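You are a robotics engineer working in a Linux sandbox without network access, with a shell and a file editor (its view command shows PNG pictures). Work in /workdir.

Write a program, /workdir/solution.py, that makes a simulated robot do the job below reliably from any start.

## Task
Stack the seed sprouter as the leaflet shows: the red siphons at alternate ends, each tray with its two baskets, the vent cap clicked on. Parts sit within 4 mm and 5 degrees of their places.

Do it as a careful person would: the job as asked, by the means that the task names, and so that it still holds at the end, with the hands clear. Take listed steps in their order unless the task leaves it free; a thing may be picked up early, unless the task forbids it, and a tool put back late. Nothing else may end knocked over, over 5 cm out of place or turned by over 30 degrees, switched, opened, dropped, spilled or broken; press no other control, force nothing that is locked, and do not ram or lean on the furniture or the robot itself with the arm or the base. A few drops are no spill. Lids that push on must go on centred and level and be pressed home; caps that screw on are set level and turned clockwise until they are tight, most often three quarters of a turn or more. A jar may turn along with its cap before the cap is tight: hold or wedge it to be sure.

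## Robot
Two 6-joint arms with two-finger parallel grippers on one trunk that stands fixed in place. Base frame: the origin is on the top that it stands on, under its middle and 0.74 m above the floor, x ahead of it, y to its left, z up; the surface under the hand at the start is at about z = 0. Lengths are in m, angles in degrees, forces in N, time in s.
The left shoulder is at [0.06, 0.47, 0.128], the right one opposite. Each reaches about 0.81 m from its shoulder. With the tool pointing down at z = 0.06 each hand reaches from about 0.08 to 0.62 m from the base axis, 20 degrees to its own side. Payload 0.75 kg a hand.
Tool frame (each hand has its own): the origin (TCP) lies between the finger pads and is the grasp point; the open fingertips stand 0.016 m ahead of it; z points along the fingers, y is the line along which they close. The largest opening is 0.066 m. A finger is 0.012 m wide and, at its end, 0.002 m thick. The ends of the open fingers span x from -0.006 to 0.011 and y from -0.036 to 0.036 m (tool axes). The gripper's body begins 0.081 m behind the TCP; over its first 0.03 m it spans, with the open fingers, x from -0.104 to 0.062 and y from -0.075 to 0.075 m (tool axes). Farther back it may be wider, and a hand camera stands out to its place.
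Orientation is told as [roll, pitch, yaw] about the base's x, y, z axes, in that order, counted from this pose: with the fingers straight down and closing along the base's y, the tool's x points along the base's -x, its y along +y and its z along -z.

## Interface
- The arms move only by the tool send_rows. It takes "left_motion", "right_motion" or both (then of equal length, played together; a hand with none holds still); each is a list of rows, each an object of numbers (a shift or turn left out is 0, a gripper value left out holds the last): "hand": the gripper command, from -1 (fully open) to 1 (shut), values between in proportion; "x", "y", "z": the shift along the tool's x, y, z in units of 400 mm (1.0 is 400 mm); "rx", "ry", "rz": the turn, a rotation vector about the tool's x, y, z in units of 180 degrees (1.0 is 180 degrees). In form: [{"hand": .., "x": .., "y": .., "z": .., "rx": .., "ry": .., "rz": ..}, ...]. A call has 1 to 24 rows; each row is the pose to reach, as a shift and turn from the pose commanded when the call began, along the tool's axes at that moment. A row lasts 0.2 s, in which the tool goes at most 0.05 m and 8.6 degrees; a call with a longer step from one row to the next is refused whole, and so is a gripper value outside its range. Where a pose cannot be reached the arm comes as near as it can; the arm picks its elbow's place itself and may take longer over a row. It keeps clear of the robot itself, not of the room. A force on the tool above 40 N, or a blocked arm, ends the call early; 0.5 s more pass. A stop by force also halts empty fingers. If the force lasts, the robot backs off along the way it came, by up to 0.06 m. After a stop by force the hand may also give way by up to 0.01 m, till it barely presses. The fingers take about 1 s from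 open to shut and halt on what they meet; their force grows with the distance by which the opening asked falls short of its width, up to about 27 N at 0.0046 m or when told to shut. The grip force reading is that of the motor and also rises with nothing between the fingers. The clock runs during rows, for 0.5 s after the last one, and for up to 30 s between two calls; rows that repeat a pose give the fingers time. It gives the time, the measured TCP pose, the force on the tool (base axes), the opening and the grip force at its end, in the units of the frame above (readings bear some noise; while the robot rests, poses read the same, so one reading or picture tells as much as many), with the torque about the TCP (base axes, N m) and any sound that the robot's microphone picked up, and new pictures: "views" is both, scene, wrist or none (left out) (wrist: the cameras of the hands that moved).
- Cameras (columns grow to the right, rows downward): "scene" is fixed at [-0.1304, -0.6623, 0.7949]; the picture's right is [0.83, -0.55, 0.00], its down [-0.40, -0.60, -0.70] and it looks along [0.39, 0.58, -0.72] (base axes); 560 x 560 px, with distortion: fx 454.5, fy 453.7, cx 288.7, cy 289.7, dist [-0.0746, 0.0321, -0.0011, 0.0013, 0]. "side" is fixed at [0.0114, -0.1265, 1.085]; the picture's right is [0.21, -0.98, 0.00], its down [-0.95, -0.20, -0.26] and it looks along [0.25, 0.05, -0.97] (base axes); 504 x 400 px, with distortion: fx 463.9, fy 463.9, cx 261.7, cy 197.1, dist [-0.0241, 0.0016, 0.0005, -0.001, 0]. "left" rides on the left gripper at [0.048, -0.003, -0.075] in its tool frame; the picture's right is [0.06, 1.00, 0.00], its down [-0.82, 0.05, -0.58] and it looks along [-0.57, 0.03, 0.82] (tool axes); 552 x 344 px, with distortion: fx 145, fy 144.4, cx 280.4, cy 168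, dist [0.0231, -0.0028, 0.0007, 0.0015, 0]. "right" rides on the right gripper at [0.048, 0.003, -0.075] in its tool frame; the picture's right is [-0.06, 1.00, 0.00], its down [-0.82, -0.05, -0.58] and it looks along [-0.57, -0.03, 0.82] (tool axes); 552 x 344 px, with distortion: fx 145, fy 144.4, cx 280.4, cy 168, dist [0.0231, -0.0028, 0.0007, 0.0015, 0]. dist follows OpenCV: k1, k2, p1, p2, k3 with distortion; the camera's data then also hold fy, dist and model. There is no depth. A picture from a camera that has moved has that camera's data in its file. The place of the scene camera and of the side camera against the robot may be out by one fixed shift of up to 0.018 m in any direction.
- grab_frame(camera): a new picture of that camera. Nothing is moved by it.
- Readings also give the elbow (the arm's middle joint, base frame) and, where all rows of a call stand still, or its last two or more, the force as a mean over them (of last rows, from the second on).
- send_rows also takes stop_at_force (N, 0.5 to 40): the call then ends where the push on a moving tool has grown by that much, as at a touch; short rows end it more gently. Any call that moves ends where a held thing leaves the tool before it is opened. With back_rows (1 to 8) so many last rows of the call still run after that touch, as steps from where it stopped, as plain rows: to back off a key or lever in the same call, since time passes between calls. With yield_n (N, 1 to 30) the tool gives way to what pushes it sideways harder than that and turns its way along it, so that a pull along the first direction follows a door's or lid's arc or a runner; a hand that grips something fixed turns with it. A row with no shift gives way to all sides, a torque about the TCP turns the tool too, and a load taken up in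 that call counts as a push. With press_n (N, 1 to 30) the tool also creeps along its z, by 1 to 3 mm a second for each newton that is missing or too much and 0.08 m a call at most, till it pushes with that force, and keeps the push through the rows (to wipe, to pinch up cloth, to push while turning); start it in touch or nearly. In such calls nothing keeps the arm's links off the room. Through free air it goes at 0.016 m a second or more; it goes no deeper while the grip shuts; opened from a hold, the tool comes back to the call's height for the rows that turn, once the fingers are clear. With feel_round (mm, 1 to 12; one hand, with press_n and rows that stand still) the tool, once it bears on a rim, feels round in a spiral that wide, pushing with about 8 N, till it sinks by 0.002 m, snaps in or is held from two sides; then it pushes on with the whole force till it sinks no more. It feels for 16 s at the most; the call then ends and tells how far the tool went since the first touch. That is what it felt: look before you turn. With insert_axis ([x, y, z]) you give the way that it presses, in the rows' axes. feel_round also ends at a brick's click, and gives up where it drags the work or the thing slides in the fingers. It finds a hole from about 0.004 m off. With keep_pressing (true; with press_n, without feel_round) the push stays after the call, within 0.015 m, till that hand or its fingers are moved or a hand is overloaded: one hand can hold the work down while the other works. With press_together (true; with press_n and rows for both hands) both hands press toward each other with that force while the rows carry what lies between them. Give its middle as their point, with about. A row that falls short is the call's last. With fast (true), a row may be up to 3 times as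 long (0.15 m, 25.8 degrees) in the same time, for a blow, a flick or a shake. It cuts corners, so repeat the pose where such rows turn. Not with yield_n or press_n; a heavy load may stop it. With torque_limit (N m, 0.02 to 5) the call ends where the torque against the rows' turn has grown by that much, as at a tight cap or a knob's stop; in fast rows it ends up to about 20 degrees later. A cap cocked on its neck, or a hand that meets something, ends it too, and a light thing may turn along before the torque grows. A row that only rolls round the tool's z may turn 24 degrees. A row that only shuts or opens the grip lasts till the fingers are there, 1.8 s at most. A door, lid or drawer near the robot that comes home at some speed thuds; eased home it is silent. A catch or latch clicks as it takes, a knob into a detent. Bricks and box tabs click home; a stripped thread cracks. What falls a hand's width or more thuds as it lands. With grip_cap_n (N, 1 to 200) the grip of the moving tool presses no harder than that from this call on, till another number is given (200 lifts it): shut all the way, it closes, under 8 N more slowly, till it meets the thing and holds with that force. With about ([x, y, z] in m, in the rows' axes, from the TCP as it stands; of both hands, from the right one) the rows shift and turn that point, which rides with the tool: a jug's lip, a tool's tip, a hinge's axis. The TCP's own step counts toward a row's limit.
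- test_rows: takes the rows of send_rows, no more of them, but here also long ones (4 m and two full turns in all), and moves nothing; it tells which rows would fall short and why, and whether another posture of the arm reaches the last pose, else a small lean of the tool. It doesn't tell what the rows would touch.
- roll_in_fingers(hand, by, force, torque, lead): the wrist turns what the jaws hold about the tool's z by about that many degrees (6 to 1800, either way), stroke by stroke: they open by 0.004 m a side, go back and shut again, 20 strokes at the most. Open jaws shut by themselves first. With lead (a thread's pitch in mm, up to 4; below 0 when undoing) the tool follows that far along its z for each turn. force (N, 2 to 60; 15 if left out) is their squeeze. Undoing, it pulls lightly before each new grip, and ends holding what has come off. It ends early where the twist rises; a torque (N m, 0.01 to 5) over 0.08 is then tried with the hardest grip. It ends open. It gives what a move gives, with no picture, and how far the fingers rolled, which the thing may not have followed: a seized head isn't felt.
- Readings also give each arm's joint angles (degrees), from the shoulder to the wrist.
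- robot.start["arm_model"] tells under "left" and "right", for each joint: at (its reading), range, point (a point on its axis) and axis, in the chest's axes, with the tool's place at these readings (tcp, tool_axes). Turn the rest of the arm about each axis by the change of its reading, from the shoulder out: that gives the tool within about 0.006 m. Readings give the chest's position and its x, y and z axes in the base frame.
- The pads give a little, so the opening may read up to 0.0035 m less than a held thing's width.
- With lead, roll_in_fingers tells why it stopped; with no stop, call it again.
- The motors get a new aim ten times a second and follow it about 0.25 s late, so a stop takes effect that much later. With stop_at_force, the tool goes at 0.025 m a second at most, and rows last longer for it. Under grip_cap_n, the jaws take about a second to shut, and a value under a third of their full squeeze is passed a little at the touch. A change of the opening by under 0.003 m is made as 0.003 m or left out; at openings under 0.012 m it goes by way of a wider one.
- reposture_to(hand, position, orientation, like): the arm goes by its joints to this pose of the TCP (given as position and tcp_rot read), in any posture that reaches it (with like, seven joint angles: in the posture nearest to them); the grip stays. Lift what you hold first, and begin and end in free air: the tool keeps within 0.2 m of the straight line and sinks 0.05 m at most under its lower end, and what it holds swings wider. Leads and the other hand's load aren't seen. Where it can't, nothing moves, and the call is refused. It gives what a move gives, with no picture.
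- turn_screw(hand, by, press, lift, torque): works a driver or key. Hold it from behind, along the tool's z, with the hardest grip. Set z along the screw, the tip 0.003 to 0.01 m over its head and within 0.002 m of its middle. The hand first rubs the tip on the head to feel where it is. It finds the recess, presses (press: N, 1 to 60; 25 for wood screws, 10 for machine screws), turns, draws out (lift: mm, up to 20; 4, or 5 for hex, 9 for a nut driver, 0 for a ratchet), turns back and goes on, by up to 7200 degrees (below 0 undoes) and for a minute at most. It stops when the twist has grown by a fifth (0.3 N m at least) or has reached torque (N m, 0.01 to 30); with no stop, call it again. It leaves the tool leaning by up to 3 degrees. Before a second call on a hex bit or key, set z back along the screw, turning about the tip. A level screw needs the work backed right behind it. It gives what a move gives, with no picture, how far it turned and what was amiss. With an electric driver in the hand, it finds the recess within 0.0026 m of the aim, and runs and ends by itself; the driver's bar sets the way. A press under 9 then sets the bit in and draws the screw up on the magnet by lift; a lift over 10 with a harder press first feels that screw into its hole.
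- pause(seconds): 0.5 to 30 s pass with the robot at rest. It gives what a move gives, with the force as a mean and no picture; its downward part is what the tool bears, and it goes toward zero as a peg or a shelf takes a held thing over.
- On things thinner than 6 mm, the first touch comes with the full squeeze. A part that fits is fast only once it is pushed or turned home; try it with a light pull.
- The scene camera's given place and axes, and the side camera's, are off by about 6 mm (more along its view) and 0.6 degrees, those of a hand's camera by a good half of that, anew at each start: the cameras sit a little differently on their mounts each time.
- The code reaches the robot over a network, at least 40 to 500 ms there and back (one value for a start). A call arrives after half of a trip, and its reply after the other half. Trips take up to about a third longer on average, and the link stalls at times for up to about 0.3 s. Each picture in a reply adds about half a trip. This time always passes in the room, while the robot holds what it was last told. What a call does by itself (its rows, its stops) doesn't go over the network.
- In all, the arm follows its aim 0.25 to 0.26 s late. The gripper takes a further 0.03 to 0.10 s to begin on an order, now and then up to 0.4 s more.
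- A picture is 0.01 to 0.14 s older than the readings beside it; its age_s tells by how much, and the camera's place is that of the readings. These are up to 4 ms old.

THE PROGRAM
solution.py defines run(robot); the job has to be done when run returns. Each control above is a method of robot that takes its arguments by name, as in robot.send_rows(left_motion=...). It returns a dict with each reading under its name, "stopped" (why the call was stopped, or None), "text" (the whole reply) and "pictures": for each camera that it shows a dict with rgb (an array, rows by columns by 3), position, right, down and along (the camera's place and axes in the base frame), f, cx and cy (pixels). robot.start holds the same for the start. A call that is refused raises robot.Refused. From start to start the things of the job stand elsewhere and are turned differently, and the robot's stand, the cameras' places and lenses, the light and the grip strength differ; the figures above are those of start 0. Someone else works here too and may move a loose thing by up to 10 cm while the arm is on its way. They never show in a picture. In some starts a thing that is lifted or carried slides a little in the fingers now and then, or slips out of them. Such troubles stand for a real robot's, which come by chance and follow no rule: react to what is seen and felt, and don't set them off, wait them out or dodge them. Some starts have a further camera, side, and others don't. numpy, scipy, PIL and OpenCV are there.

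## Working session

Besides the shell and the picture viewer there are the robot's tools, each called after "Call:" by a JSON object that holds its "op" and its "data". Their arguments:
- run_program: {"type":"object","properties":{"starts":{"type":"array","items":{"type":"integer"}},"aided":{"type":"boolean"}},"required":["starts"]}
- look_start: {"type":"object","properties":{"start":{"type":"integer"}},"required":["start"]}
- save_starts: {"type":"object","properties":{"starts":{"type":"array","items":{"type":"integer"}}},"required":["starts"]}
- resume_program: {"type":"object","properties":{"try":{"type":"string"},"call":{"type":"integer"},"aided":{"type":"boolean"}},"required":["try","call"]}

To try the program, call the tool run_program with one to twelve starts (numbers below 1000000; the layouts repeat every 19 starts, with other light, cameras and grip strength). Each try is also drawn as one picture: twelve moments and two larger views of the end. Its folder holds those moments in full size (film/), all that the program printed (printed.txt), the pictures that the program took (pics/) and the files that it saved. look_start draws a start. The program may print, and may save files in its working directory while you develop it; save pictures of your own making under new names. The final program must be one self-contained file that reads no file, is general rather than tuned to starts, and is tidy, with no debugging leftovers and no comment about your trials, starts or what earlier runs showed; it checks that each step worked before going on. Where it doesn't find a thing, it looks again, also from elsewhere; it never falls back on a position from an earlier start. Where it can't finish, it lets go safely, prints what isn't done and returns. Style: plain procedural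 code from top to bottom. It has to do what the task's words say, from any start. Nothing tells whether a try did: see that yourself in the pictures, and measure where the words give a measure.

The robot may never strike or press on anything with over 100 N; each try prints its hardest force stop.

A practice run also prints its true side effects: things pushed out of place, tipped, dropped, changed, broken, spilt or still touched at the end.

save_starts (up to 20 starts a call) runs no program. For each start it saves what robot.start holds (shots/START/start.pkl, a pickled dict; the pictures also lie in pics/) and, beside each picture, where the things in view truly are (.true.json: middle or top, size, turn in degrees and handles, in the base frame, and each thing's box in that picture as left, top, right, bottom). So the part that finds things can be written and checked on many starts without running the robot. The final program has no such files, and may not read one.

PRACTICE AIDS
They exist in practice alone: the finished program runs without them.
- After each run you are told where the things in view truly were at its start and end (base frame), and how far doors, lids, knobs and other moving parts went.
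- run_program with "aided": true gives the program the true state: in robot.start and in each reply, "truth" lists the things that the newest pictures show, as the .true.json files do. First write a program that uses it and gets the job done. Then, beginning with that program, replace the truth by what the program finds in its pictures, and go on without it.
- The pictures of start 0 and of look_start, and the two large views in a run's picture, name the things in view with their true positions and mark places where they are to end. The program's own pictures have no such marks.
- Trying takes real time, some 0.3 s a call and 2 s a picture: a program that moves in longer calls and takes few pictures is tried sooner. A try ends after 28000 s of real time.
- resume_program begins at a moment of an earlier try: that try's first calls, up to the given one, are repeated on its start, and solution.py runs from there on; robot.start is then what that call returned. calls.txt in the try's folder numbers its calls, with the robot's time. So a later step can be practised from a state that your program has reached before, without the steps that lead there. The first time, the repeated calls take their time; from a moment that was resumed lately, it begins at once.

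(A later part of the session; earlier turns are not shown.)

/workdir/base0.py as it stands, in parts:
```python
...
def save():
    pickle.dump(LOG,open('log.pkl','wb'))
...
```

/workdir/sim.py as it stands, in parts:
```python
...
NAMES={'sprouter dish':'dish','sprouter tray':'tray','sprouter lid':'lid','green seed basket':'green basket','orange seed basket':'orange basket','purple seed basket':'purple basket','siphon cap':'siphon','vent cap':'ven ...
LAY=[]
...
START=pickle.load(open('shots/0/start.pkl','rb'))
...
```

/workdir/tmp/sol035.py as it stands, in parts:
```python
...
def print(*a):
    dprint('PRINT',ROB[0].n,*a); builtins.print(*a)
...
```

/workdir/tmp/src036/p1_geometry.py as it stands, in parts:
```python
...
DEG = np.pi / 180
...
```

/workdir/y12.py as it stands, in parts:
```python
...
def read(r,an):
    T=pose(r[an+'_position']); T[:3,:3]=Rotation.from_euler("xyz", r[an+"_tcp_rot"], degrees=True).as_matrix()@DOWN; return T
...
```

```bash
cd /workdir; for n in 426 429 432 434; do cat runs/036_start137/pics/${n}_right.json | tr -d ' \n' | cut -c1-400; echo; done; python -c "
from PIL import Image
ims=[Image.open(f'runs/036_start137/pics/{n}_right.png') for n in (426,429,432,434)]
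W,H=ims[0].size
o=Image.new('RGB',(2*W,2*H))
for i,im in enumerate(ims): o.paste(im,((i%2)*W,(i//2)*H))
o.save('tmp/last137.png')"; cat sim.py; cat devlib.py
```

```text
{"position":[0.3054,-0.0097,0.2455],"right":[0.0655,-0.9976,-0.0221],"down":[-0.8319,-0.0668,0.551],"along":[-0.5511,-0.0177,-0.8342],"f":145.0,"cx":280.4,"cy":168.0,"fy":144.4,"dist":[0.0231,-0.0028,0.0007,0.0015,0],"model":"radial","age_s":0.101}

{"position":[0.3058,-0.0071,0.3019],"right":[0.068,-0.9976,-0.0165],"down":[-0.8286,-0.0657,0.5559],"along":[-0.5557,-0.0241,-0.831],"f":145.0,"cx":280.4,"cy":168.0,"fy":144.4,"dist":[0.0231,-0.0028,0.0007,0.0015,0],"model":"radial","age_s":0.093}

{"position":[0.1503,-0.0315,0.1462],"right":[-0.5509,-0.8341,-0.0272],"down":[-0.5383,0.3302,0.7754],"along":[-0.6378,0.4418,-0.6309],"f":145.0,"cx":280.4,"cy":168.0,"fy":144.4,"dist":[0.0231,-0.0028,0.0007,0.0015,0],"model":"radial","age_s":0.093}

{"position":[0.15,-0.0321,0.109],"right":[-0.5439,-0.8389,-0.0229],"down":[-0.5401,0.3289,0.7747],"along":[-0.6423,0.4337,-0.6318],"f":145.0,"cx":280.4,"cy":168.0,"fy":144.4,"dist":[0.0231,-0.0028,0.0007,0.0015,0],"model":"radial","age_s":0.107}

# offline: the planner and the sequence on synthetic layouts, with a perfect arm and no vision
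import sys,pickle,glob,time,numpy as np
from lay import layouts
src=''.join(open(f).read() for f in sorted(glob.glob('src/p*.py')))
NAMES={'sprouter dish':'dish','sprouter tray':'tray','sprouter lid':'lid','green seed basket':'green basket','orange seed basket':'orange basket','purple seed basket':'purple basket','siphon cap':'siphon','vent cap':'vent cap','sprouter leaflet':'leaflet'}
LAY=[]
for L in layouts():
    K=[]
    for r in L:
        if not any(r[0]==k[0] and np.hypot(r[1]-k[1],r[2]-k[2])<0.01 for k in K): K.append(r)
    assert len(K)==16; LAY.append(K)
START=pickle.load(open('shots/0/start.pkl','rb'))
def make(seed,g):
    rng=np.random.default_rng(seed); DEG=np.pi/180
    def anchor(L): return np.mean([r[1:3] for r in L],0)
    while True:
        A=LAY[rng.integers(19)]; things=[]
        order=sorted(range(16),key=lambda i:('leaflet' not in A[i][0],'dish' not in A[i][0],'tray' not in A[i][0],'lid' not in A[i][0],rng.random()))
        for i in order:
            sort=NAMES[A[i][0]]; kind='leaflet' if sort=='leaflet' else g['SORTS'][sort][0]
            for _ in range(60):
                B=A if kind=='leaflet' else LAY[rng.integers(19)]
                xy=np.array(B[i][1:3])-anchor(B)+anchor(A)+rng.normal(0,0.012,2)
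                yaw=rng.uniform(0,360) if kind=='basket' else B[i][3]+rng.normal(0,2 if kind in('dish','leaflet') else 6)+180*rng.integers(2)*(kind=='tray')
                t=g['new_thing'](kind,g['upright'](*xy,0,yaw*DEG),None if kind=='leaflet' else sort)
                pts=g['apply'](t['T'],g['load_points'](t,np.eye(4))); pts=pts[pts[:,2]<0.01]; pts[:,2]=0.003
                if kind=='leaflet' or all(g['gap_to'](o,pts)>0.008 for o in things) and np.hypot(*pts[:,:2].T).min()>0.07 and min(np.hypot(pts[:,0]-.06,abs(pts[:,1])-.47))>0.108: things.append(t); break
            else: break
        if len(things)==16: return things
def trial(seed,verbose=False):
    g={'__name__':'s'}; exec(compile(src,'sol','exec'),g); log=[]; DEG=np.pi/180
    class Robot:
        class Refused(Exception): pass
        start=START
        def pause(s,**k): return None
    R=Robot()
    for name in('left','right'): g['ARMS'][name]=g['make_arm'](START,name)
    rng=np.random.default_rng(seed+10**6); C=g['FILTER']['cov']; x=rng.multivariate_normal(np.zeros(len(C)),C)*0.7
    for node in g['FILTER']['nodes']: node['T']=g['pose'](*x[node['at']].reshape(2,3))
    things=make(seed,g)
    for t in things:
        if t['sort']: g['add_node'](t,t['T'],g['spread'](1,1,1,1))
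        t['fit']=None
    g['THINGS'].extend(things+[g['new_thing']('foot',np.eye(4)),g['new_thing']('pole',np.eye(4))]+[g['new_thing']('turret',g['upright'](*a['shoulder'][:2])) for a in g['ARMS'].values()])
    far=max(min(np.hypot(t['T'][0,3]-.06,abs(t['T'][1,3])-.47),9) for t in things if t['sort'])
    for a in g['ARMS'].values(): a.update(q=g['rest_joints'](a),synced=True,resting=True)
    def follow(robot,arm,path,*a,**k): arm['q']=path[-1]
    def set_grip(robot,arm,w):
        arm['width']=w or (arm['plan']['thickness'] if arm['plan'] else 0)
        if w==0 and arm['plan'] and 'GRIPPED' in HOOK: HOOK['GRIPPED'](g,arm)
    lost=[]
    def lose(t): lost.append(t); raise KeyError('lost '+t['sort']+str(t['T'][:2,3].round(3))+' yaw %d'%(g['yaw_of'](t['T'])/DEG))
    g.update(follow=follow,set_grip=set_grip,look=lambda robot,arm,**k:dict(arm=arm,q=arm['q']),take_readings=lambda *a:0,survey=lambda r:0,lose=lose,
             press_home=lambda robot,arm:arm.update(snapped=True),print=lambda *a:log.append(' '.join(map(str,a))),make_arm=lambda s,n:g['ARMS'][n],is_seated=lambda p:True)
    picks=[]; pk=g['pick']
    def pick(robot,plan):
        t=plan['thing']; picks.append((round(float(plan['cost']),1),t['sort'],t['T'][:2,3].round(3).tolist(),round(g['yaw_of'](t['T'])/DEG),plan['key'][0][0],plan['key'][1],round(plan['key'][2]/DEG),'T'*(plan['base'] is g['TABLE']))); pk(robot,plan)
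        if verbose: print('  ',picks[-1],flush=True)
    g['pick']=pick
    t0=time.time()
    try: g['run'](R)
    except KeyError as e: log.append('FAIL '+str(e))
    print(seed,'far %.3f'%far,'%.0fs'%(time.time()-t0),'picks',len(picks),'worst',max(picks) if picks else None,[l for l in log if 'is stacked' not in l],flush=True)
    return g
HOOK={}
if __name__=='__main__':
    for seed in range(int(sys.argv[1]),int(sys.argv[2])): trial(seed,len(sys.argv)>3)


# ======== development only ========
import builtins, pickle, time
LOG = []
def dprint(*a):
    with open('dbg.txt', 'a') as f: builtins.print(*a, file=f)
np.set_printoptions(precision=2, suppress=True, linewidth=220)
class Rec:
    def __init__(s, robot):
        s._r = robot; s.start = robot.start; s.Refused = robot.Refused; s.n = 0; s.t = 0; s.truth = {}; s.last = robot.start
        LOG.append(('start', {}, robot.start))
    def __getattr__(s, name):
        def call(**kw):
            r = getattr(s._r, name)(**kw); s.n += 1; s.t = r.get('t', s.t); s.last = r
            LOG.append((name, kw, r))
            if r.get('stopped') or r.get('heard') or 'out of reach' in r['text']: dprint('   !! call', s.n, name, [l for l in r['text'].split('\n') if not l.startswith(('left_','right_','chest','t:','left j','right j'))])
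            return r
        return call
def save_log():
    pickle.dump(LOG, open('log.pkl', 'wb'))
```

View /workdir/tmp/last137.png

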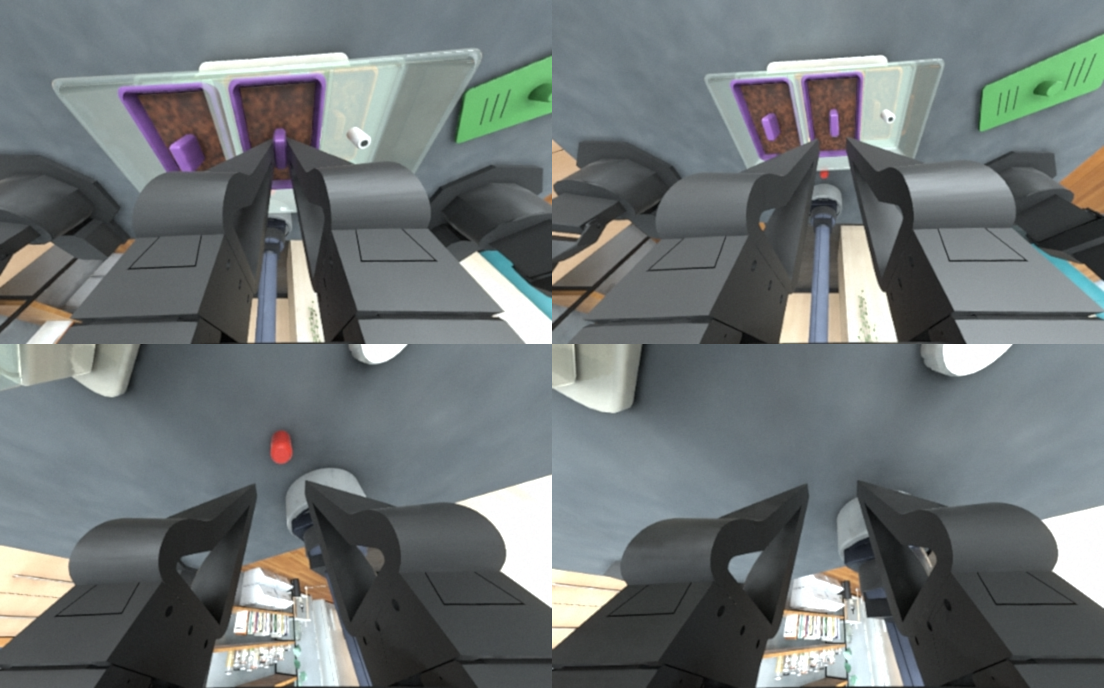

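View /workdir/runs/036_start137/film/11_870s.png

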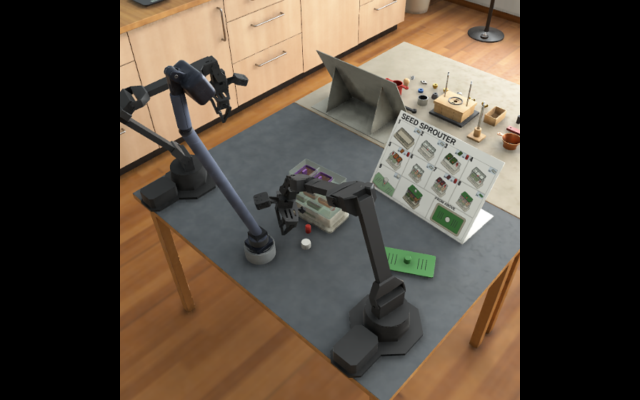

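```bash
cd /workdir; cat src/p4*.py; cat lay.py; nproc; sed -n 1,400p src/p1*.py | grep -n "BODIES\|\"pole\"\|\"foot\"\|turret" 
```

```text
# ---------------------------------------------------------------- finding things

# For each sort of which a part has got lost, where that was and which grips had failed on it.
LOST = {}
# The sorts of which a part may have fallen over.
UPSET = set()


def new_thing(kind, T, sort=None, channel=None):
    body = BODIES[kind]
    return dict(kind=kind, sort=sort, channel=channel, T=T, hand=None, shape=SHAPES.get(kind),
                body=body, radius=norm(body["corners"] - body["middle"], axis=1).max(),
                seen=0, missed=0, stub_votes=0.0, placed=False, base=TABLE, inside=None,
                tried=[], aim=np.zeros(3))


def forget(thing):
    THINGS[:] = [other for other in THINGS if other is not thing]


def on_plane(view, image, xs, ys, z):
    """The image as it lies on a level plane, and where it is in free view."""
    grid = np.stack(np.meshgrid(xs, ys, [z], indexing="ij"), -1)[:, :, 0]
    points = apply(inv(camera_frames(view)[-1]), grid)
    uv = pixels(view, points)
    free = (sample(view["free"], uv, cv2.BORDER_CONSTANT) > 0.99) & (points[..., 2] > 0.02)
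    return sample(image, uv), free


def edge_maps(view, channel, xs, ys, z, slack):
    """For 24 directions, how well an edge that faces that way shows near each cell of a plane."""
    image, free = on_plane(view, view["channels"][channel], xs, ys, z)
    gx, gy = cv2.Sobel(image, -1, 0, 1, scale=1 / 8), cv2.Sobel(image, -1, 1, 0, scale=1 / 8)
    size = np.sqrt(gx * gx + gy * gy + 3.0 ** 2)
    maps = []
    for a in np.arange(24) * np.pi / 12:
        facing = np.maximum(-(gx * np.float32(np.cos(a)) + gy * np.float32(np.sin(a))) / size, 0)
        near = cv2.dilate(facing * facing * facing * free, np.ones((slack, slack)))
        maps.append(np.where(free, near, np.float32(np.nan)))
    return np.array(maps)


def candidates(view, sort):
    """The most likely poses of a sort of part that stands on the mat."""
    kind, _, channel, _ = SORTS[sort]
    rings = np.array(OUTLINES[kind]) * MM
    if kind in ROUND:
        facing, along, yaws = np.arange(12) * np.pi / 6, 0, [0.0]
    else:
        facing, along = np.repeat(np.arange(4) * np.pi / 2, 6), np.tile(np.linspace(-0.75, 0.75, 6), 4)
        yaws = np.arange(0, 180, 6) * DEG
    unit = np.array([np.cos(facing) - along * np.sin(facing), np.sin(facing) + along * np.cos(facing)])
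    cell, cells, border = 2.5 * MM, 170, 48
    eye = camera_frames(view)[-1][:3, 3]
    xs, ys = (eye[k] + np.arange(-cells, cells + 1) * cell for k in (0, 1))
    maps = [edge_maps(view, channel, xs, ys, z, 5 if length > 0.1 else 3) for length, _, z in rings]
    inside, free = on_plane(view, view["channels"][channel], xs, ys, rings[0, 2] / 2)
    likely = cv2.dilate(inside * free, np.ones((7, 7))) > (100 if channel in COLOURLESS else 10)
    stride = 1 if kind in ROUND else 2
    i, j = np.array(np.nonzero(likely[border:-border:stride, border:-border:stride])) * stride + border
    found = []
    for yaw in yaws:
        angle, edges, outward = facing + yaw, [], []
        for (length, width, z), edge_map in zip(rings, maps):
            offsets = upright(0, 0, 0, yaw)[:2, :2] @ (unit * [[length], [width]]) / 2 / cell
            I, J = np.round(offsets)[:, None].astype(int) + np.array([i, j])[:, :, None]
            edges.append(edge_map[np.round(angle * 12 / np.pi).astype(int) % 24, I, J])
            outward.append(((I - cells) * np.cos(angle) + (J - cells) * np.sin(angle)) / (eye[2] - z))
        edge = np.where(outward[0] > outward[1], *edges)
        score = np.nan_to_num(edge, nan=0.25).mean(1) * (np.isnan(edge).mean(1) < 0.45)
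        found += [(score[k], xs[i[k]], ys[j[k]], yaw) for k in np.nonzero(score > 0.4)[0]]
    best = []
    for _, x, y, yaw in sorted(found, reverse=True):
        if len(best) < 6 and all(np.hypot(x - T[0, 3], y - T[1, 3]) > 15 * MM for T in best):
            best.append(upright(x, y, 0, yaw))
    return best


def tint(view, T, points):
    uv = pixels(view, apply(T, points))
    colours = sample(view["rgb"], uv[sample(view["free"], uv, cv2.BORDER_CONSTANT) > 0.99])
    if len(colours) < 6:
        return np.full(2, np.nan)
    r, g, b = np.median(colours, axis=0)
    return np.array([r - g, (r + g) / 2 - b]) * 3 / (r + g + b + 1)


def is_reversed(view, thing, T):
    """Whether a round part at T shows its dark bore where its top should be, or the other way round."""
    if thing["sort"] not in UPSET:
        return False
    kind = SORTS[thing["sort"]][0]
    radius, _, height = BODIES[kind]["corners"].max(0)
    T = T @ FALLEN.get(thing["kind"], np.eye(4))
    eye = inv(T)[:3, 3] - Z * height / 2
    end = np.vstack([0 * X, disc(1.64 * radius / MM, 0)]) + Z * height * (eye[2] > 0)
    uv = pixels(view, apply(T, end))
    if abs(eye[2]) < 0.4 * norm(eye) or sample(view["free"], uv, cv2.BORDER_CONSTANT).min() < 0.99:
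        return False
    red = sample(view["rgb"], uv)[:, 0]
    return (red[0] < 0.75 * np.median(red[1:])) == (eye[2] > 0)


def looks_right(view, thing, T):
    """Whether the colours in and around the outline at T are those of the part on the mat."""
    points, _, normal = silhouette(thing["shape"], inv(T)[:3, 3], thing["radius"] / 8)
    middle = thing["shape"][0]["middle"]
    within = tint(view, T, middle + (points - middle) * (0.92 if thing["kind"] == "basket" else 0.6))
    own = SORTS[thing["sort"]][3]
    return (norm(within - own) < 0.15 + 0.5 * norm(own)
            and norm(tint(view, T, points + normal * 8 * MM)) < 0.3)


def is_known(thing):
    """Whether the middle of a new thing stands within a known one, or the other way round."""
    for other in THINGS:
        for outer, inner in ((thing, other), (other, thing)):
            point = apply(inv(world_pose(outer)) @ world_pose(inner), inner["body"]["middle"])
            if distance(outer["body"], point) < 4 * MM:
                return True
    return False


def postures(sort, T):
    """The things that a part at T may be, the upright one first."""
    kind, _, channel, _ = SORTS[sort]
    ways = [(kind, 0)]
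    if sort in UPSET:
        ways += [("upturned " + kind, 0)] + [("lying " + kind, yaw * DEG) for yaw in range(0, 360, 15)]
    return [new_thing(kind, T @ upright(0, 0, 0, yaw), sort, channel) for kind, yaw in ways]


def likeness(view, thing):
    """Fits a thing that is not yet known to the view. Gives how well it shows there; 0 if it does not."""
    if is_known(thing):
        return 0
    thing["doubt"] = spread(3, 0.05, 0.02, 3)
    for fit in fit_outlines(view, [thing])[0]:
        T = fit["T"] @ pose(fit["shift"][:3], fit["shift"][3:6])
        if fit["support"] > 0.68 and fit["share"] > 0.55 and looks_right(view, thing, T):
            thing["T"] = thing["T"] @ upright(*fit["shift"][:2], 0, fit["shift"][5])
            if not is_known(thing):
                return on_edge(fit).mean() - 0.05 * (thing["kind"] in FALLEN) - 0.3 * is_reversed(view, thing, T)
    return 0


def discover(view, sort):
    """Gives the parts of a sort that the view shows and that are not yet known."""
    found = []
    for T in candidates(view, sort):
        things = postures(sort, T)
        scores = [likeness(view, thing) for thing in things]
        if max(scores) > 0:
            thing = things[np.argmax(scores)]
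            # From afar the postures look alike.
            if norm(predict(view, thing)[0][:3, 3]) > 0.19:
                thing = postures(sort, thing["T"])[0]
            if sort in LOST and norm(thing["T"][:3, 3] - LOST[sort]["place"]) < 30 * MM:
                thing["tried"] = LOST[sort]["tried"]
            add_node(thing, thing["T"], spread(100, 0.05, 0.02, 60))
            jacobian = predict(view, thing)[1][[0, 1, 5]]
            narrow_filter(jacobian, np.diag([4 * MM, 4 * MM, 4 * DEG]) ** 2)
            THINGS.append(thing)
            found.append(thing)
    return found


def turn_about(thing):
    half_turn = upright(0, 0, 0, np.pi)
    thing["T"] = thing["T"] @ half_turn
    FILTER["cov"][thing["at"]] = adjoint(half_turn) @ FILTER["cov"][thing["at"]]
    FILTER["cov"][:, thing["at"]] = FILTER["cov"][:, thing["at"]] @ adjoint(half_turn).T


def vote_on_stub(view, tray):
    """Turns a tray about if the black hole of its stub shows at the other end."""
    T = predict(view, tray)[0]
    holes = np.mgrid[-3:3.1, -3:3.1, 0:1].reshape(3, -1).T * MM
    for end in (1, -1):
        centres = holes + STUB * (end, 1, 1)
        uv = pixels(view, apply(T, centres[:, None] + np.vstack([0 * X, disc(9, 0)])))
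        if sample(view["free"], uv, cv2.BORDER_CONSTANT).min() > 0.99:
            pale = sample(view["channels"]["pale"], uv)
            dark = (1 - pale[:, 0] / np.percentile(pale[:, 1:], 30, axis=1)).max()
            tray["stub_votes"] += end * (min(dark, 0.3) - 0.08)
    if tray["stub_votes"] < 0:
        tray["stub_votes"] *= -1
        turn_about(tray)


def track(view):
    """Refines everything that is near, and counts what was and what was not seen."""
    near = [thing for thing in THINGS if thing["shape"] and thing["hand"] in (None, view["arm"])
            and norm(predict(view, thing)[0][:3, 3]) < 0.45]
    for thing in THINGS:
        thing["fit"] = None
    for fit in observe(view, near):
        thing = fit["thing"]
        thing["fit"] = fit
        if fit["support"] > SEEN:
            thing["seen"] += 1
            if thing["kind"] == "tray" and thing["hand"] is None and not thing["placed"]:
                vote_on_stub(view, thing)
        elif fit["support"] < 0.35 and fit["share"] > 0.5:
            thing["missed"] += 1


def of_sort(sort):
    return [thing for thing in THINGS if thing["sort"] == sort]


def merit(thing):
    """How much speaks for a thing being there."""
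    return thing["seen"] - 2 * thing["missed"]


def study(views, sorts):
    """Goes through the views, finds the parts of these sorts, and keeps the best of each."""
    for thing in THINGS:
        thing.update(seen=0, missed=0, stub_votes=0.0)
    for view in views:
        open_view(view)
        track(view)
        wanted = [sort for sort in sorts if sum(merit(thing) > 2 for thing in of_sort(sort)) < SORTS[sort][1]]
        if sum((discover(view, sort) for sort in wanted), []):
            track(view)
        for thing in list(THINGS):
            if thing["missed"] > thing["seen"]:
                forget(thing)
    for sort in sorts:
        for rank, thing in enumerate(sorted(of_sort(sort), key=merit, reverse=True)):
            if rank >= SORTS[sort][1] or merit(thing) < 1:
                forget(thing)


def find_leaflet(views):
    """The leaflet's foot is a straight edge with the mat in front of it, and it has two ends."""
    cell = 5 * MM
    xs, ys = np.arange(0.3, 0.75, cell), np.arange(-0.7, 0.7, cell)
    total, weight = np.zeros((2, len(xs), len(ys)), np.float32)
    for view in views:
        pale, free = on_plane(view, view["channels"]["pale"], xs, ys, 0.0)
        behind, before = np.roll(pale, -1, 0), np.roll(pale, 1, 0)
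        free &= np.roll(free, -1, 0) & np.roll(free, 1, 0)
        total += free * np.clip(np.log((behind + 1) / (before + 1)) / 0.4, 0, 1)
        weight += free
    edge = total / (weight + 0.5)
    best = (0, 0, 0, 0)
    for slant in np.arange(-20, 21) * DEG:
        kernel = np.zeros((41, 121), np.float32)
        for s in range(-56, 57):
            kernel[20 - round(s * np.sin(slant)), 60 + round(s * np.cos(slant))] += 1 if abs(s) <= 42 else -1
        score = cv2.filter2D(edge, -1, kernel / 85, borderType=cv2.BORDER_CONSTANT)
        i, j = np.unravel_index(score.argmax(), score.shape)
        best = max(best, (score[i, j], xs[i], ys[j], slant))
    score, x, y, slant = best
    if score > 0.3:
        T = upright(x, y, 0, slant - np.pi / 2) @ pose(Y * 96.5 * MM)
        THINGS.append(new_thing("leaflet", T, channel="pale"))


import json,glob,numpy as np,pickle
def layouts():
    out=[]
    for s in range(19):
        seen={}
        for k in (s,s+19):
            for f in glob.glob(f'shots/{k}/pics/*.true.json'):
                d=json.load(open(f)); d=d if isinstance(d,list) else d.get('things',d)
                for t in d: seen[tuple(t['centre'])]=t
        out.append(sorted(((t['name'],c[0],c[1],t['yaw']) for c,t in seen.items()),key=lambda r:(r[0],-r[2])))
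    return out
if __name__=='__main__':
    import cv2
    SZ={'sprouter dish':(200,116,(230,230,230)),'sprouter tray':(176,92,(200,220,160)),'sprouter lid':(178,92,(40,140,40)),'green seed basket':(55,83,(60,220,60)),'orange seed basket':(55,83,(0,140,255)),'purple seed basket':(55,83,(200,60,160)),'siphon cap':(19,19,(0,0,255)),'vent cap':(32,32,(255,255,255)),'sprouter leaflet':(420,193,(120,120,120))}
    ims=[]
    for k,L in enumerate(layouts()):
        im=np.full((260,340,3),40,np.uint8); f=lambda x,y:(int(170-y*270),int(225-x*270))
        for y in (.47,-.47): cv2.circle(im,f(.06,y),189,(70,70,70)); cv2.circle(im,f(.06,y),27,(90,90,90),-1)
        cv2.circle(im,f(0,0),15,(90,90,90),-1)
        for n,x,y,yaw in L:
            l,w,c=SZ[n]; a=np.radians(yaw); R=np.array([[np.cos(a),-np.sin(a)],[np.sin(a),np.cos(a)]])
            cv2.polylines(im,[np.array([f(*(R@(sx*l/2e3,sy*w/2e3)+(x,y))) for sx,sy in((1,1),(1,-1),(-1,-1),(-1,1))])],True,c)
        cv2.putText(im,f'{k} n={len(L)}',(3,14),0,0.5,(0,255,0)); ims.append(im)
    ims.append(ims[0]*0)
    cv2.imwrite('tmp/lay.png',np.vstack([np.hstack(ims[i:i+5]) for i in range(0,20,5)]))
2
155:BODIES = {
163:    "foot": solid(disc(115, 0), disc(110, 110)),
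164:    "pole": solid(disc(50, 100), disc(50, 700) - X * 0.2),
165:    "turret": solid(disc(200, 0), disc(200, 25), disc(130, 170)),
185:BODIES.update({kind: solid(apply(T, BODIES[kind.split()[1]]["corners"])) for kind, T in FALLEN.items()})
186:SHAPES.update({kind: [BODIES[kind]] for kind in FALLEN})
```

```bash
cd /workdir; sed -n 95,269p src/p1*.py
```

```text
def outline(shape, eye, step):
    """Points along the outline of a solid seen from eye, with their tangents and normals."""
    front = shape["planes"][:, :3] @ eye + shape["planes"][:, 3] > 0
    edges = shape["edges"][front[shape["edges"][:, 2]] != front[shape["edges"][:, 3]]]
    first = shape["corners"][edges[:, 0]]
    along = shape["corners"][edges[:, 1]] - first
    length = norm(along, axis=1)
    end = np.cumsum(length)
    s = np.arange(step / 2, length.sum(), step)
    k = np.searchsorted(end, s)
    tangent = along[k] / length[k, None]
    points = first[k] + tangent * (length[k] - end[k] + s)[:, None]
    normal = np.cross(tangent, points - eye)
    normal *= np.sign(((points - shape["middle"]) * normal).sum(1))[:, None]
    return points, tangent, normal / (norm(normal, axis=1)[:, None] + 1e-12)


def silhouette(pieces, eye, step):
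    """The outline of a thing that is made of several solids."""
    parts = []
    for piece in pieces:
        points, tangent, normal = outline(piece, eye, step)
        clear = np.ones(len(points), bool)
        for other in pieces:
            if other is not piece:
                clear &= np.isinf(entry(other, eye, points + normal * step / 2))
        parts.append(np.c_[points, tangent, normal][clear])
    return np.hsplit(np.vstack(parts), 3)


def entry(shape, eye, points):
    """Where the rays from eye to the points enter a solid: 1 is at the point, inf is a miss."""
    faces = shape["faces"]
    slope = (points - eye) @ faces[:, :3].T
    t = -(faces[:, :3] @ eye + faces[:, 3]) / np.where(slope == 0, 1e-12, slope)
    enter = np.where(slope < 0, t, -np.inf).max(1)
    leave = np.where(slope >= 0, t, np.inf).min(1)
    return np.where((enter < leave) & (leave > 0), enter, np.inf)


def distance(shape, points):
    """How far points lie outside a solid, at the least."""
    return (points @ shape["faces"][:, :3].T + shape["faces"][:, 3]).max(-1)


# ---------------------------------------------------------------- the parts

# A part's frame stands at the middle of its foot. A tray's stub is at its +x end.
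SHAPES = {
    "dish": [solid(ring(175.8, 91.6, 5.7, 51.3), ring(175.8, 92, 5.7, 6)),
             solid(ring(199.5, 116, 14, 9.2), ring(197, 115.5, 14, 1.8))],
    "tray": [solid(ring(175.4, 91.6, 5.7, 45.5), ring(175.4, 91.6, 5.7, 6), ring(168, 84.5, 3, 0))],
    "lid": [solid(ring(178, 92.1, 6.7, 7), ring(178, 92.1, 6.7, 5), ring(168, 84, 3, 0))],
    "basket": [solid(ring(55.6, 83, 7, 14.5), ring(49.2, 76.2, 3.7, 0.5)),
               solid(ring(6.5, 21, 1, 2), ring(6.5, 21, 1, 30))],
    "siphon": [solid(disc(19, 0), disc(19, 24.5), disc(13.5, 29))],
    "cap": [solid(disc(32.2, 0), disc(31.1, 20))],
}
BODIES = {
    "dish": solid(ring(176, 92, 5.5, 52), ring(200, 116, 12, 9), ring(200, 116, 12, 0)),
    "tray": SHAPES["tray"][0],
    "lid": solid(ring(176, 92, 6.5, 7), ring(176, 92, 6.5, 0), disc(22, 27)),
    "basket": solid(ring(55, 83, 6, 14.5), ring(55, 83, 6, 0), ring(6, 25, 1, 30)),
    "siphon": SHAPES["siphon"][0],
    "cap": SHAPES["cap"][0],
    "leaflet": solid(ring(420, 193, 1, 0), ring(420, 4, 1, 265) + Y * 45 * MM),
    "foot": solid(disc(115, 0), disc(110, 110)),
    "pole": solid(disc(50, 100), disc(50, 700) - X * 0.2),
    "turret": solid(disc(200, 0), disc(200, 25), disc(130, 170)),
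}
# For the search: length, width and height of a part's upper and lower edge, in mm.
OUTLINES = {
    "dish": ((175.5, 91.5, 51.5), (199, 116, 5)),
    "tray": ((175.5, 91.5, 45.5), (175.5, 91.5, 4)),
    "lid": ((176, 92, 7), (176, 92, 5)),
    "basket": ((55, 83, 14.5), (55, 83, 5)),
    "siphon": ((19, 19, 25), (19, 19, 0)),
    "cap": ((32, 32, 20.5), (32, 32, 0)),
}
ROUND = ("siphon", "cap")
# A round part that falls may land on its side or upside down. Each such posture counts as a
# kind of its own; this is the part's pose in it.
FALLEN = {
    "lying siphon": pose(np.array([-14.5, 0, 9.5]) * MM, Y * np.pi / 2),
    "lying cap": pose(np.array([-10, 0, 16]) * MM, Y * np.pi / 2),
    "upturned siphon": pose(Z * 29 * MM, Y * np.pi),
    "upturned cap": pose(Z * 20 * MM, Y * np.pi),
}
BODIES.update({kind: solid(apply(T, BODIES[kind.split()[1]]["corners"])) for kind, T in FALLEN.items()})
SHAPES.update({kind: [BODIES[kind]] for kind in FALLEN})
# Each sort of part: its kind, how many there are, the channel in which it stands out
# from the mat, and its tint (red against green, yellow against blue).
SORTS = {
    "lid": ("lid", 1, "green", (-0.41, 0.26)),
    "orange basket": ("basket", 2, "orange", (0.53, 0.6)),
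    "green basket": ("basket", 2, "green", (-0.31, 0.23)),
    "purple basket": ("basket", 2, "purple", (0.33, -0.25)),
    "siphon": ("siphon", 3, "red", (1.2, 0.68)),
    "dish": ("dish", 1, "pale", (0.1, 0.13)),
    "tray": ("tray", 3, "pale", (0.0, 0.03)),
    "vent cap": ("cap", 1, "white", (0.05, 0.02)),
}
CHANNELS = {
    "pale": (1 / 3, 1 / 3, 1 / 3),
    "white": (0.5, -0.5, 1),
    "green": (-0.5, 1, -0.5),
    "orange": (1, 0, -1),
    "purple": (0.5, -1, 0.5),
    "red": (1, -1, 0),
}
COLOURLESS = ("pale", "white")

STUB = np.array([63.5, 0, 27]) * MM

# One finger as convex pieces, in mm: tool x, distance outward from the pad, tool z.
FINGER = [
    [(x, t, z) for xs, ts, z in (((-1.5, 8), (0, 2), 16), ((-16, 18), (6, 25), -36),
                                 ((-20, 18), (7, 25), -59)) for x in xs for t in ts],
    [(x, t, z) for x, z in ((18, -38), (21.5, -43), (24, -49), (23.5, -55), (18, -60))
     for t in (6, 26)],
    [(x, t, z) for x in (-20, 18) for t, z in ((7, -59), (26, -59), (7, -81), (42, -81))],
]


def finger_pieces(width):
    return [(np.array(piece) * MM + Y * width / 2) * (1, side, 1)
            for side in (-1, 1) for piece in FINGER]


# ---------------------------------------------------------------- the filter

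# A node is a dict whose pose "T" is estimated; "at" gives its rows in the covariance.
FILTER = dict(nodes=[], cov=np.zeros((0, 0)))
THINGS = []


def add_node(node, T, cov):
    n = len(FILTER["cov"])
    FILTER["cov"] = np.pad(FILTER["cov"], (0, 6))
    FILTER["nodes"].append(node)
    node["at"] = slice(n, n + 6)
    reset_node(node, T, cov)
    return node


def reset_node(node, T, cov):
    node["T"] = T
    FILTER["cov"][node["at"]] = 0
    FILTER["cov"][:, node["at"]] = 0
    loosen_node(node, cov)


def loosen_node(node, cov):
    FILTER["cov"][node["at"], node["at"]] += cov


def update_filter(jacobian, prior, shift, posterior):
    """Takes in that the twist jacobian @ state, of covariance prior, was found to be shift."""
    gain = np.linalg.solve(prior, jacobian @ FILTER["cov"]).T
    change = gain @ shift
    cov = FILTER["cov"] - gain @ (prior - posterior) @ gain.T
    FILTER["cov"] = (cov + cov.T) / 2
    for node in FILTER["nodes"]:
        node["T"] = node["T"] @ pose(*change[node["at"]].reshape(2, 3))


def narrow_filter(jacobian, cov, shift=0.0):
    """Takes in that the twist jacobian @ state is shift, to within cov."""
    prior = jacobian @ FILTER["cov"] @ jacobian.T
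    posterior = inv(inv(prior) + inv(cov))
    update_filter(jacobian, prior, (posterior @ inv(cov) * shift).sum(1), posterior)
```

```bash
cd /workdir; cat > sim2.py <<'EOF'
# offline: real layouts, perfect arm, no vision; parts are moved by up to 10 cm as the hand comes
import sys,pickle,glob,time,numpy as np,os
from sim import LAY,NAMES,START
SRC=os.environ.get('SRC','src')
src=''.join(open(f).read() for f in sorted(glob.glob(SRC+'/p*.py')))
def trial(seed,verbose=False,script=None,P=0.35):
    g={'__name__':'s'}; exec(compile(src,'sol','exec'),g); log=[]; DEG=np.pi/180; norm=np.linalg.norm
    class Robot:
        class Refused(Exception): pass
        start=START
        def pause(s,**k): return None
    R=Robot()
    for name in('left','right'): g['ARMS'][name]=g['make_arm'](START,name)
    rng=np.random.default_rng(seed+10**6); C=g['FILTER']['cov']; x=rng.multivariate_normal(np.zeros(len(C)),C)*0.7
    for node in g['FILTER']['nodes']: node['T']=g['pose'](*x[node['at']].reshape(2,3))
    things=[]
    for n,x,y,yaw in LAY[seed%19]:
        sort=NAMES[n]; kind='leaflet' if sort=='leaflet' else g['SORTS'][sort][0]
        things.append(g['new_thing'](kind,g['upright'](x,y,0,yaw*DEG),None if kind=='leaflet' else sort))
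    for t in things:
        if t['sort']: g['add_node'](t,t['T'],g['spread'](1,1,1,1))
        t['fit']=None
    g['THINGS'].extend(things+[g['new_thing']('foot',np.eye(4)),g['new_thing']('pole',np.eye(4))]+[g['new_thing']('turret',g['upright'](*a['shoulder'][:2])) for a in g['ARMS'].values()])
    for a in g['ARMS'].values(): a.update(q=g['rest_joints'](a),synced=True,resting=True,width=0.066)
    tight=[0.03]
    def follow(robot,arm,path,*a,**k): arm['q']=path[-1]
    def set_grip(robot,arm,w): arm['width']=w or (arm['plan']['thickness'] if arm['plan'] else 0)
    hidden=[]; moves=[]; st=dict(n=0,done=set())
    def discover(view,sort):
        arm=view['arm']; cam=g['chain'](arm,arm['q'])[-1]@arm['mount']; out=[]
        for t in list(hidden):
            if t['sort']!=sort: continue
            p=g['apply'](t['T'],t['body']['middle']); c=g['apply'](g['inv'](cam),p)
            if c[2]<0.03 or abs(c[0]/c[2])>1.6 or not -1.05<c[1]/c[2]<(-0.2 if abs(c[0]/c[2])<1.1 else 0) or norm(c)>0.35: continue
            if any(g['entry'](o['body'],g['apply'](g['inv'](o['T']),cam[:3,3]),g['apply'](g['inv'](o['T']),p[None]))[0]<1 for o in g['THINGS'] if o['hand'] is None and o['kind']!='turret'): continue
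            hidden[:]=[h for h in hidden if h is not t]
            n=g['new_thing'](t['kind'],t['T'],sort); g['add_node'](n,t['T'],g['spread'](1,1,1,1)); n['fit']=None
            L=g['LOST']
            if sort in L and norm(n['T'][:3,3]-L[sort]['place'])<0.03: n['tried']=L[sort]['tried']
            g['THINGS'].append(n); out.append(n)
        return out
    lose0=g['lose']
    def lose(t): hidden.append(dict(t)); lose0(t)
    def confirm(robot,arm,thing):
        st['n']+=1; key=(len(g['stacked']()),thing['sort'])
        if thing['base'] is not g['TABLE'] or key in st['done']: return
        new=None
        if script:
            if key==script[0] and st['n']==2: new=g['upright'](*script[1],0,0)
        elif rng.random()<P/2:
            for _ in range(100):
                a=rng.uniform(0,2*np.pi); d=rng.uniform(0.04,0.1)
                T=g['pose']((d*np.cos(a),d*np.sin(a),0))@thing['T']@g['upright'](0,0,0,rng.normal(0,10)*DEG)
                pts=g['apply'](T,g['load_points'](thing,np.eye(4))); pts=pts[pts[:,2]<0.01]; pts[:,2]=0.003
                if all(g['gap_to'](o,pts)>0.012 for o in g['THINGS'] if o is not thing) and pts[:,0].min()>0.03 and min(norm(T[:2,3]-a_['shoulder'][:2]) for a_ in g['ARMS'].values())<0.64: new=T; break
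        if new is None: return
        st['done'].add(key); moves.append((thing['sort'],key[0],st['n'],thing['T'][:2,3].round(3).tolist(),new[:2,3].round(3).tolist(),round(g['yaw_of'](new)/DEG)))
        if verbose: print('   MOVE',moves[-1],flush=True)
        lose0(thing); hidden.append(dict(thing,T=new))
        discover(dict(arm=arm),thing['sort'])
        raise g['Trouble']('moved')
    def pr(*a):
        log.append(' '.join(map(str,a)))
        if verbose: print('   ',log[-1],flush=True)
    g.update(follow=follow,set_grip=set_grip,look=lambda robot,arm,**k:dict(arm=arm,q=arm['q']),take_readings=lambda *a:0,survey=lambda r:0,lose=lose,confirm=confirm,discover=discover,track=lambda v:0,
             press_home=lambda robot,arm:arm.update(snapped=True),print=pr,make_arm=lambda s,n:g['ARMS'][n],is_seated=lambda p:True)
    picks=[]; pk=g['pick']
    def pick(robot,plan):
        st['n']=0
        t=plan['thing']; picks.append((round(float(plan['cost']),1),t['sort'],t['T'][:2,3].round(3).tolist(),round(g['yaw_of'](t['T'])/DEG),plan['key'][0][0],plan['key'][1],round(plan['key'][2]/DEG),'T'*(plan['base'] is g['TABLE'])))
        if verbose: print('  ',picks[-1],flush=True)
        pk(robot,plan)
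    g['pick']=pick
    t0=time.time()
    g['run'](R)
    ok='is stacked' in log[-1]
    print(seed,'OK  ' if ok else 'FAIL','%.0fs'%(time.time()-t0),'picks',len(picks),'moves',len(moves),'worst',max(picks)[0],sorted(set(l for l in log if 'is stacked' not in l and 'moved' not in l)),'' if ok else (moves[-1:],g['tiers']()[0]['T'][:2,3].round(3).tolist()),flush=True)
    return g
if __name__=='__main__':
    if sys.argv[1]=='137':
        for s in range(4,4+19*int(sys.argv[2]),19): trial(s,len(sys.argv)>3,((12,'siphon'),(0.176,-0.047)))
    else:
        for seed in range(int(sys.argv[1]),int(sys.argv[2])): trial(seed,len(sys.argv)>3)
EOF
export OMP_NUM_THREADS=1; (timeout 200 python sim2.py 0 6 > tmp/s2a.txt 2>&1 &) ; timeout 200 python sim2.py 137 2 v; cat tmp/s2a.txt
```

```text
   (0.0, 'tray', [0.142, 0.226], -96, 'l', 90, 0, '')
   (2.9, 'green basket', [0.442, 0.319], -96, 'l', 90, 0, '')
   (1.6, 'green basket', [0.578, 0.128], -135, 'l', 90, 16, '')
   (2.0, 'siphon', [0.169, 0.027], 105, 'r', 0, 8, '')
   (0.0, 'tray', [0.045, -0.219], 12, 'r', 90, 0, '')
   (8.1, 'orange basket', [0.378, 0.041], 174, 'l', 0, 16, '')
   (0.4, 'orange basket', [0.407, -0.063], -176, 'r', 90, 0, '')
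   (3.2, 'siphon', [0.158, 0.082], -68, 'l', 0, -8, '')
   (0.2, 'tray', [0.297, 0.238], -76, 'l', -90, 0, '')
   (6.0, 'purple basket', [0.373, -0.179], 7, 'r', 90, 24, '')
   (0.3, 'purple basket', [0.42, -0.293], -10, 'r', 90, -8, '')
   (3.4, 'siphon', [0.099, -0.001], -11, 'l', 0, 16, '')
   (0.4, 'lid', [0.288, -0.378], 118, 'r', 120, -8, '')
   (0.6, 'vent cap', [0.123, -0.088], -56, 'r', 0, -8, '')
    The sprouter is stacked.
4 OK   51s picks 14 moves 0 worst 8.1 [] 
   (0.0, 'tray', [0.142, 0.226], -96, 'l', 90, 0, '')
   (2.9, 'green basket', [0.442, 0.319], -96, 'l', 90, 0, '')
   (1.7, 'green basket', [0.578, 0.128], -135, 'l', 90, 16, '')
   (2.0, 'siphon', [0.169, 0.027], 105, 'r', 0, 8, '')
   (0.0, 'tray', [0.045, -0.219], 12, 'r', 90, 0, '')
   (7.0, 'orange basket', [0.378, 0.041], 174, 'l', 0, -8, '')
   (0.4, 'orange basket', [0.407, -0.063], -176, 'r', 90, 0, '')
   (3.3, 'siphon', [0.158, 0.082], -68, 'l', 0, -8, '')
   (0.1, 'tray', [0.297, 0.238], -76, 'l', -90, 0, '')
   (5.8, 'purple basket', [0.373, -0.179], 7, 'r', 90, -24, '')
   (0.2, 'purple basket', [0.42, -0.293], -10, 'r', 90, 0, '')
   (3.6, 'siphon', [0.099, -0.001], -11, 'r', 0, 16, '')
   (0.3, 'lid', [0.288, -0.378], 118, 'r', 120, -8, '')
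   (0.4, 'vent cap', [0.123, -0.088], -56, 'r', 0, -8, '')
    The sprouter is stacked.
23 OK   53s picks 14 moves 0 worst 7.0 [] 
0 FAIL 93s picks 13 moves 2 worst 4.6 ['Not stacked: siphon, lid, vent cap', 'there is no way to the siphon; trying again'] ([('tray', 6, 1, [0.09, 0.227], [0.132, 0.147], 44)], [0.23, -0.02])
```

```bash
cd /workdir; export OMP_NUM_THREADS=1; pkill -f sim2.py; cat tmp/s2a.txt; sed -i "s/((12,'siphon')/((6,'siphon')/; s/for s in range(4,4+19\*int(sys.argv\[2\]),19)/for s in [4+19*int(sys.argv[2])]/" sim2.py; (timeout 300 python sim2.py 0 1 v > tmp/s2a.txt 2>&1 &) ; timeout 300 python sim2.py 137 1 v | tail -n 22; cat tmp/s2a.txt
```

```text
0 FAIL 93s picks 13 moves 2 worst 4.6 ['Not stacked: siphon, lid, vent cap', 'there is no way to the siphon; trying again'] ([('tray', 6, 1, [0.09, 0.227], [0.132, 0.147], 44)], [0.23, -0.02])
   (2.9, 'green basket', [0.442, 0.319], -96, 'l', 90, 0, '')
   (1.7, 'green basket', [0.578, 0.128], -135, 'l', 90, 16, '')
   (2.0, 'siphon', [0.169, 0.027], 105, 'r', 0, 8, '')
   (0.0, 'tray', [0.045, -0.219], 12, 'r', 90, 0, '')
   (7.0, 'orange basket', [0.378, 0.041], 174, 'l', 0, -8, '')
   (0.4, 'orange basket', [0.407, -0.063], -176, 'r', 90, 0, '')
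   (3.3, 'siphon', [0.158, 0.082], -68, 'l', 0, -8, '')
   (0.1, 'tray', [0.297, 0.238], -76, 'l', -90, 0, '')
   (5.8, 'purple basket', [0.373, -0.179], 7, 'r', 90, -24, '')
   (0.2, 'purple basket', [0.42, -0.293], -10, 'r', 90, 0, '')
   (3.6, 'siphon', [0.099, -0.001], -11, 'r', 0, 16, '')
   MOVE ('siphon', 6, 2, [0.099, -0.001], [0.176, -0.047], 0)
    moved; trying again
   (5.7, 'siphon', [0.176, -0.047], 0, 'l', 0, -24, '')
    the right arm has no free way; trying again
   (6.2, 'siphon', [0.176, -0.047], 0, 'r', 0, -24, '')
    the right arm has no free way; trying again
   (10.3, 'siphon', [0.176, -0.047], 0, 'r', 0, -16, '')
   (0.3, 'lid', [0.288, -0.378], 118, 'r', 120, -8, '')
   (0.4, 'vent cap', [0.123, -0.088], -56, 'r', 0, -8, '')
    The sprouter is stacked.
23 OK   71s picks 17 moves 1 worst 10.3 ['the right arm has no free way; trying again'] 
   (0.9, 'siphon', [0.126, 0.028], 156, 'r', 0, 0, 'T')
   MOVE ('siphon', 1, 2, [0.126, 0.028], [0.102, -0.005], 153)
    moved; going on
   (0.0, 'tray', [0.293, 0.247], -90, 'l', 90, 0, '')
   (3.0, 'green basket', [0.446, 0.252], 113, 'l', 90, 0, '')
   (0.0, 'green basket', [0.44, 0.113], -90, 'l', 90, 0, '')
   (2.6, 'siphon', [0.126, -0.032], 75, 'r', 0, 0, '')
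   (0.6, 'tray', [0.07, -0.303], 175, 'r', -90, -8, '')
   (3.0, 'orange basket', [0.393, -0.085], -122, 'r', 90, 0, '')
   (0.4, 'orange basket', [0.373, 0.011], -99, 'l', 90, 0, '')
   (3.7, 'siphon', [0.133, 0.076], -96, 'l', 0, -16, '')
   (0.1, 'tray', [0.09, 0.227], 34, 'l', -90, 0, '')
   MOVE ('tray', 6, 1, [0.09, 0.227], [0.132, 0.147], 44)
    moved; trying again
   (0.1, 'tray', [0.132, 0.147], 44, 'l', 90, 0, '')
   (4.6, 'purple basket', [0.353, -0.195], 6, 'r', 90, 16, '')
   (0.1, 'purple basket', [0.361, -0.308], -1, 'r', 90, 0, '')
    there is no way to the siphon; trying again
```

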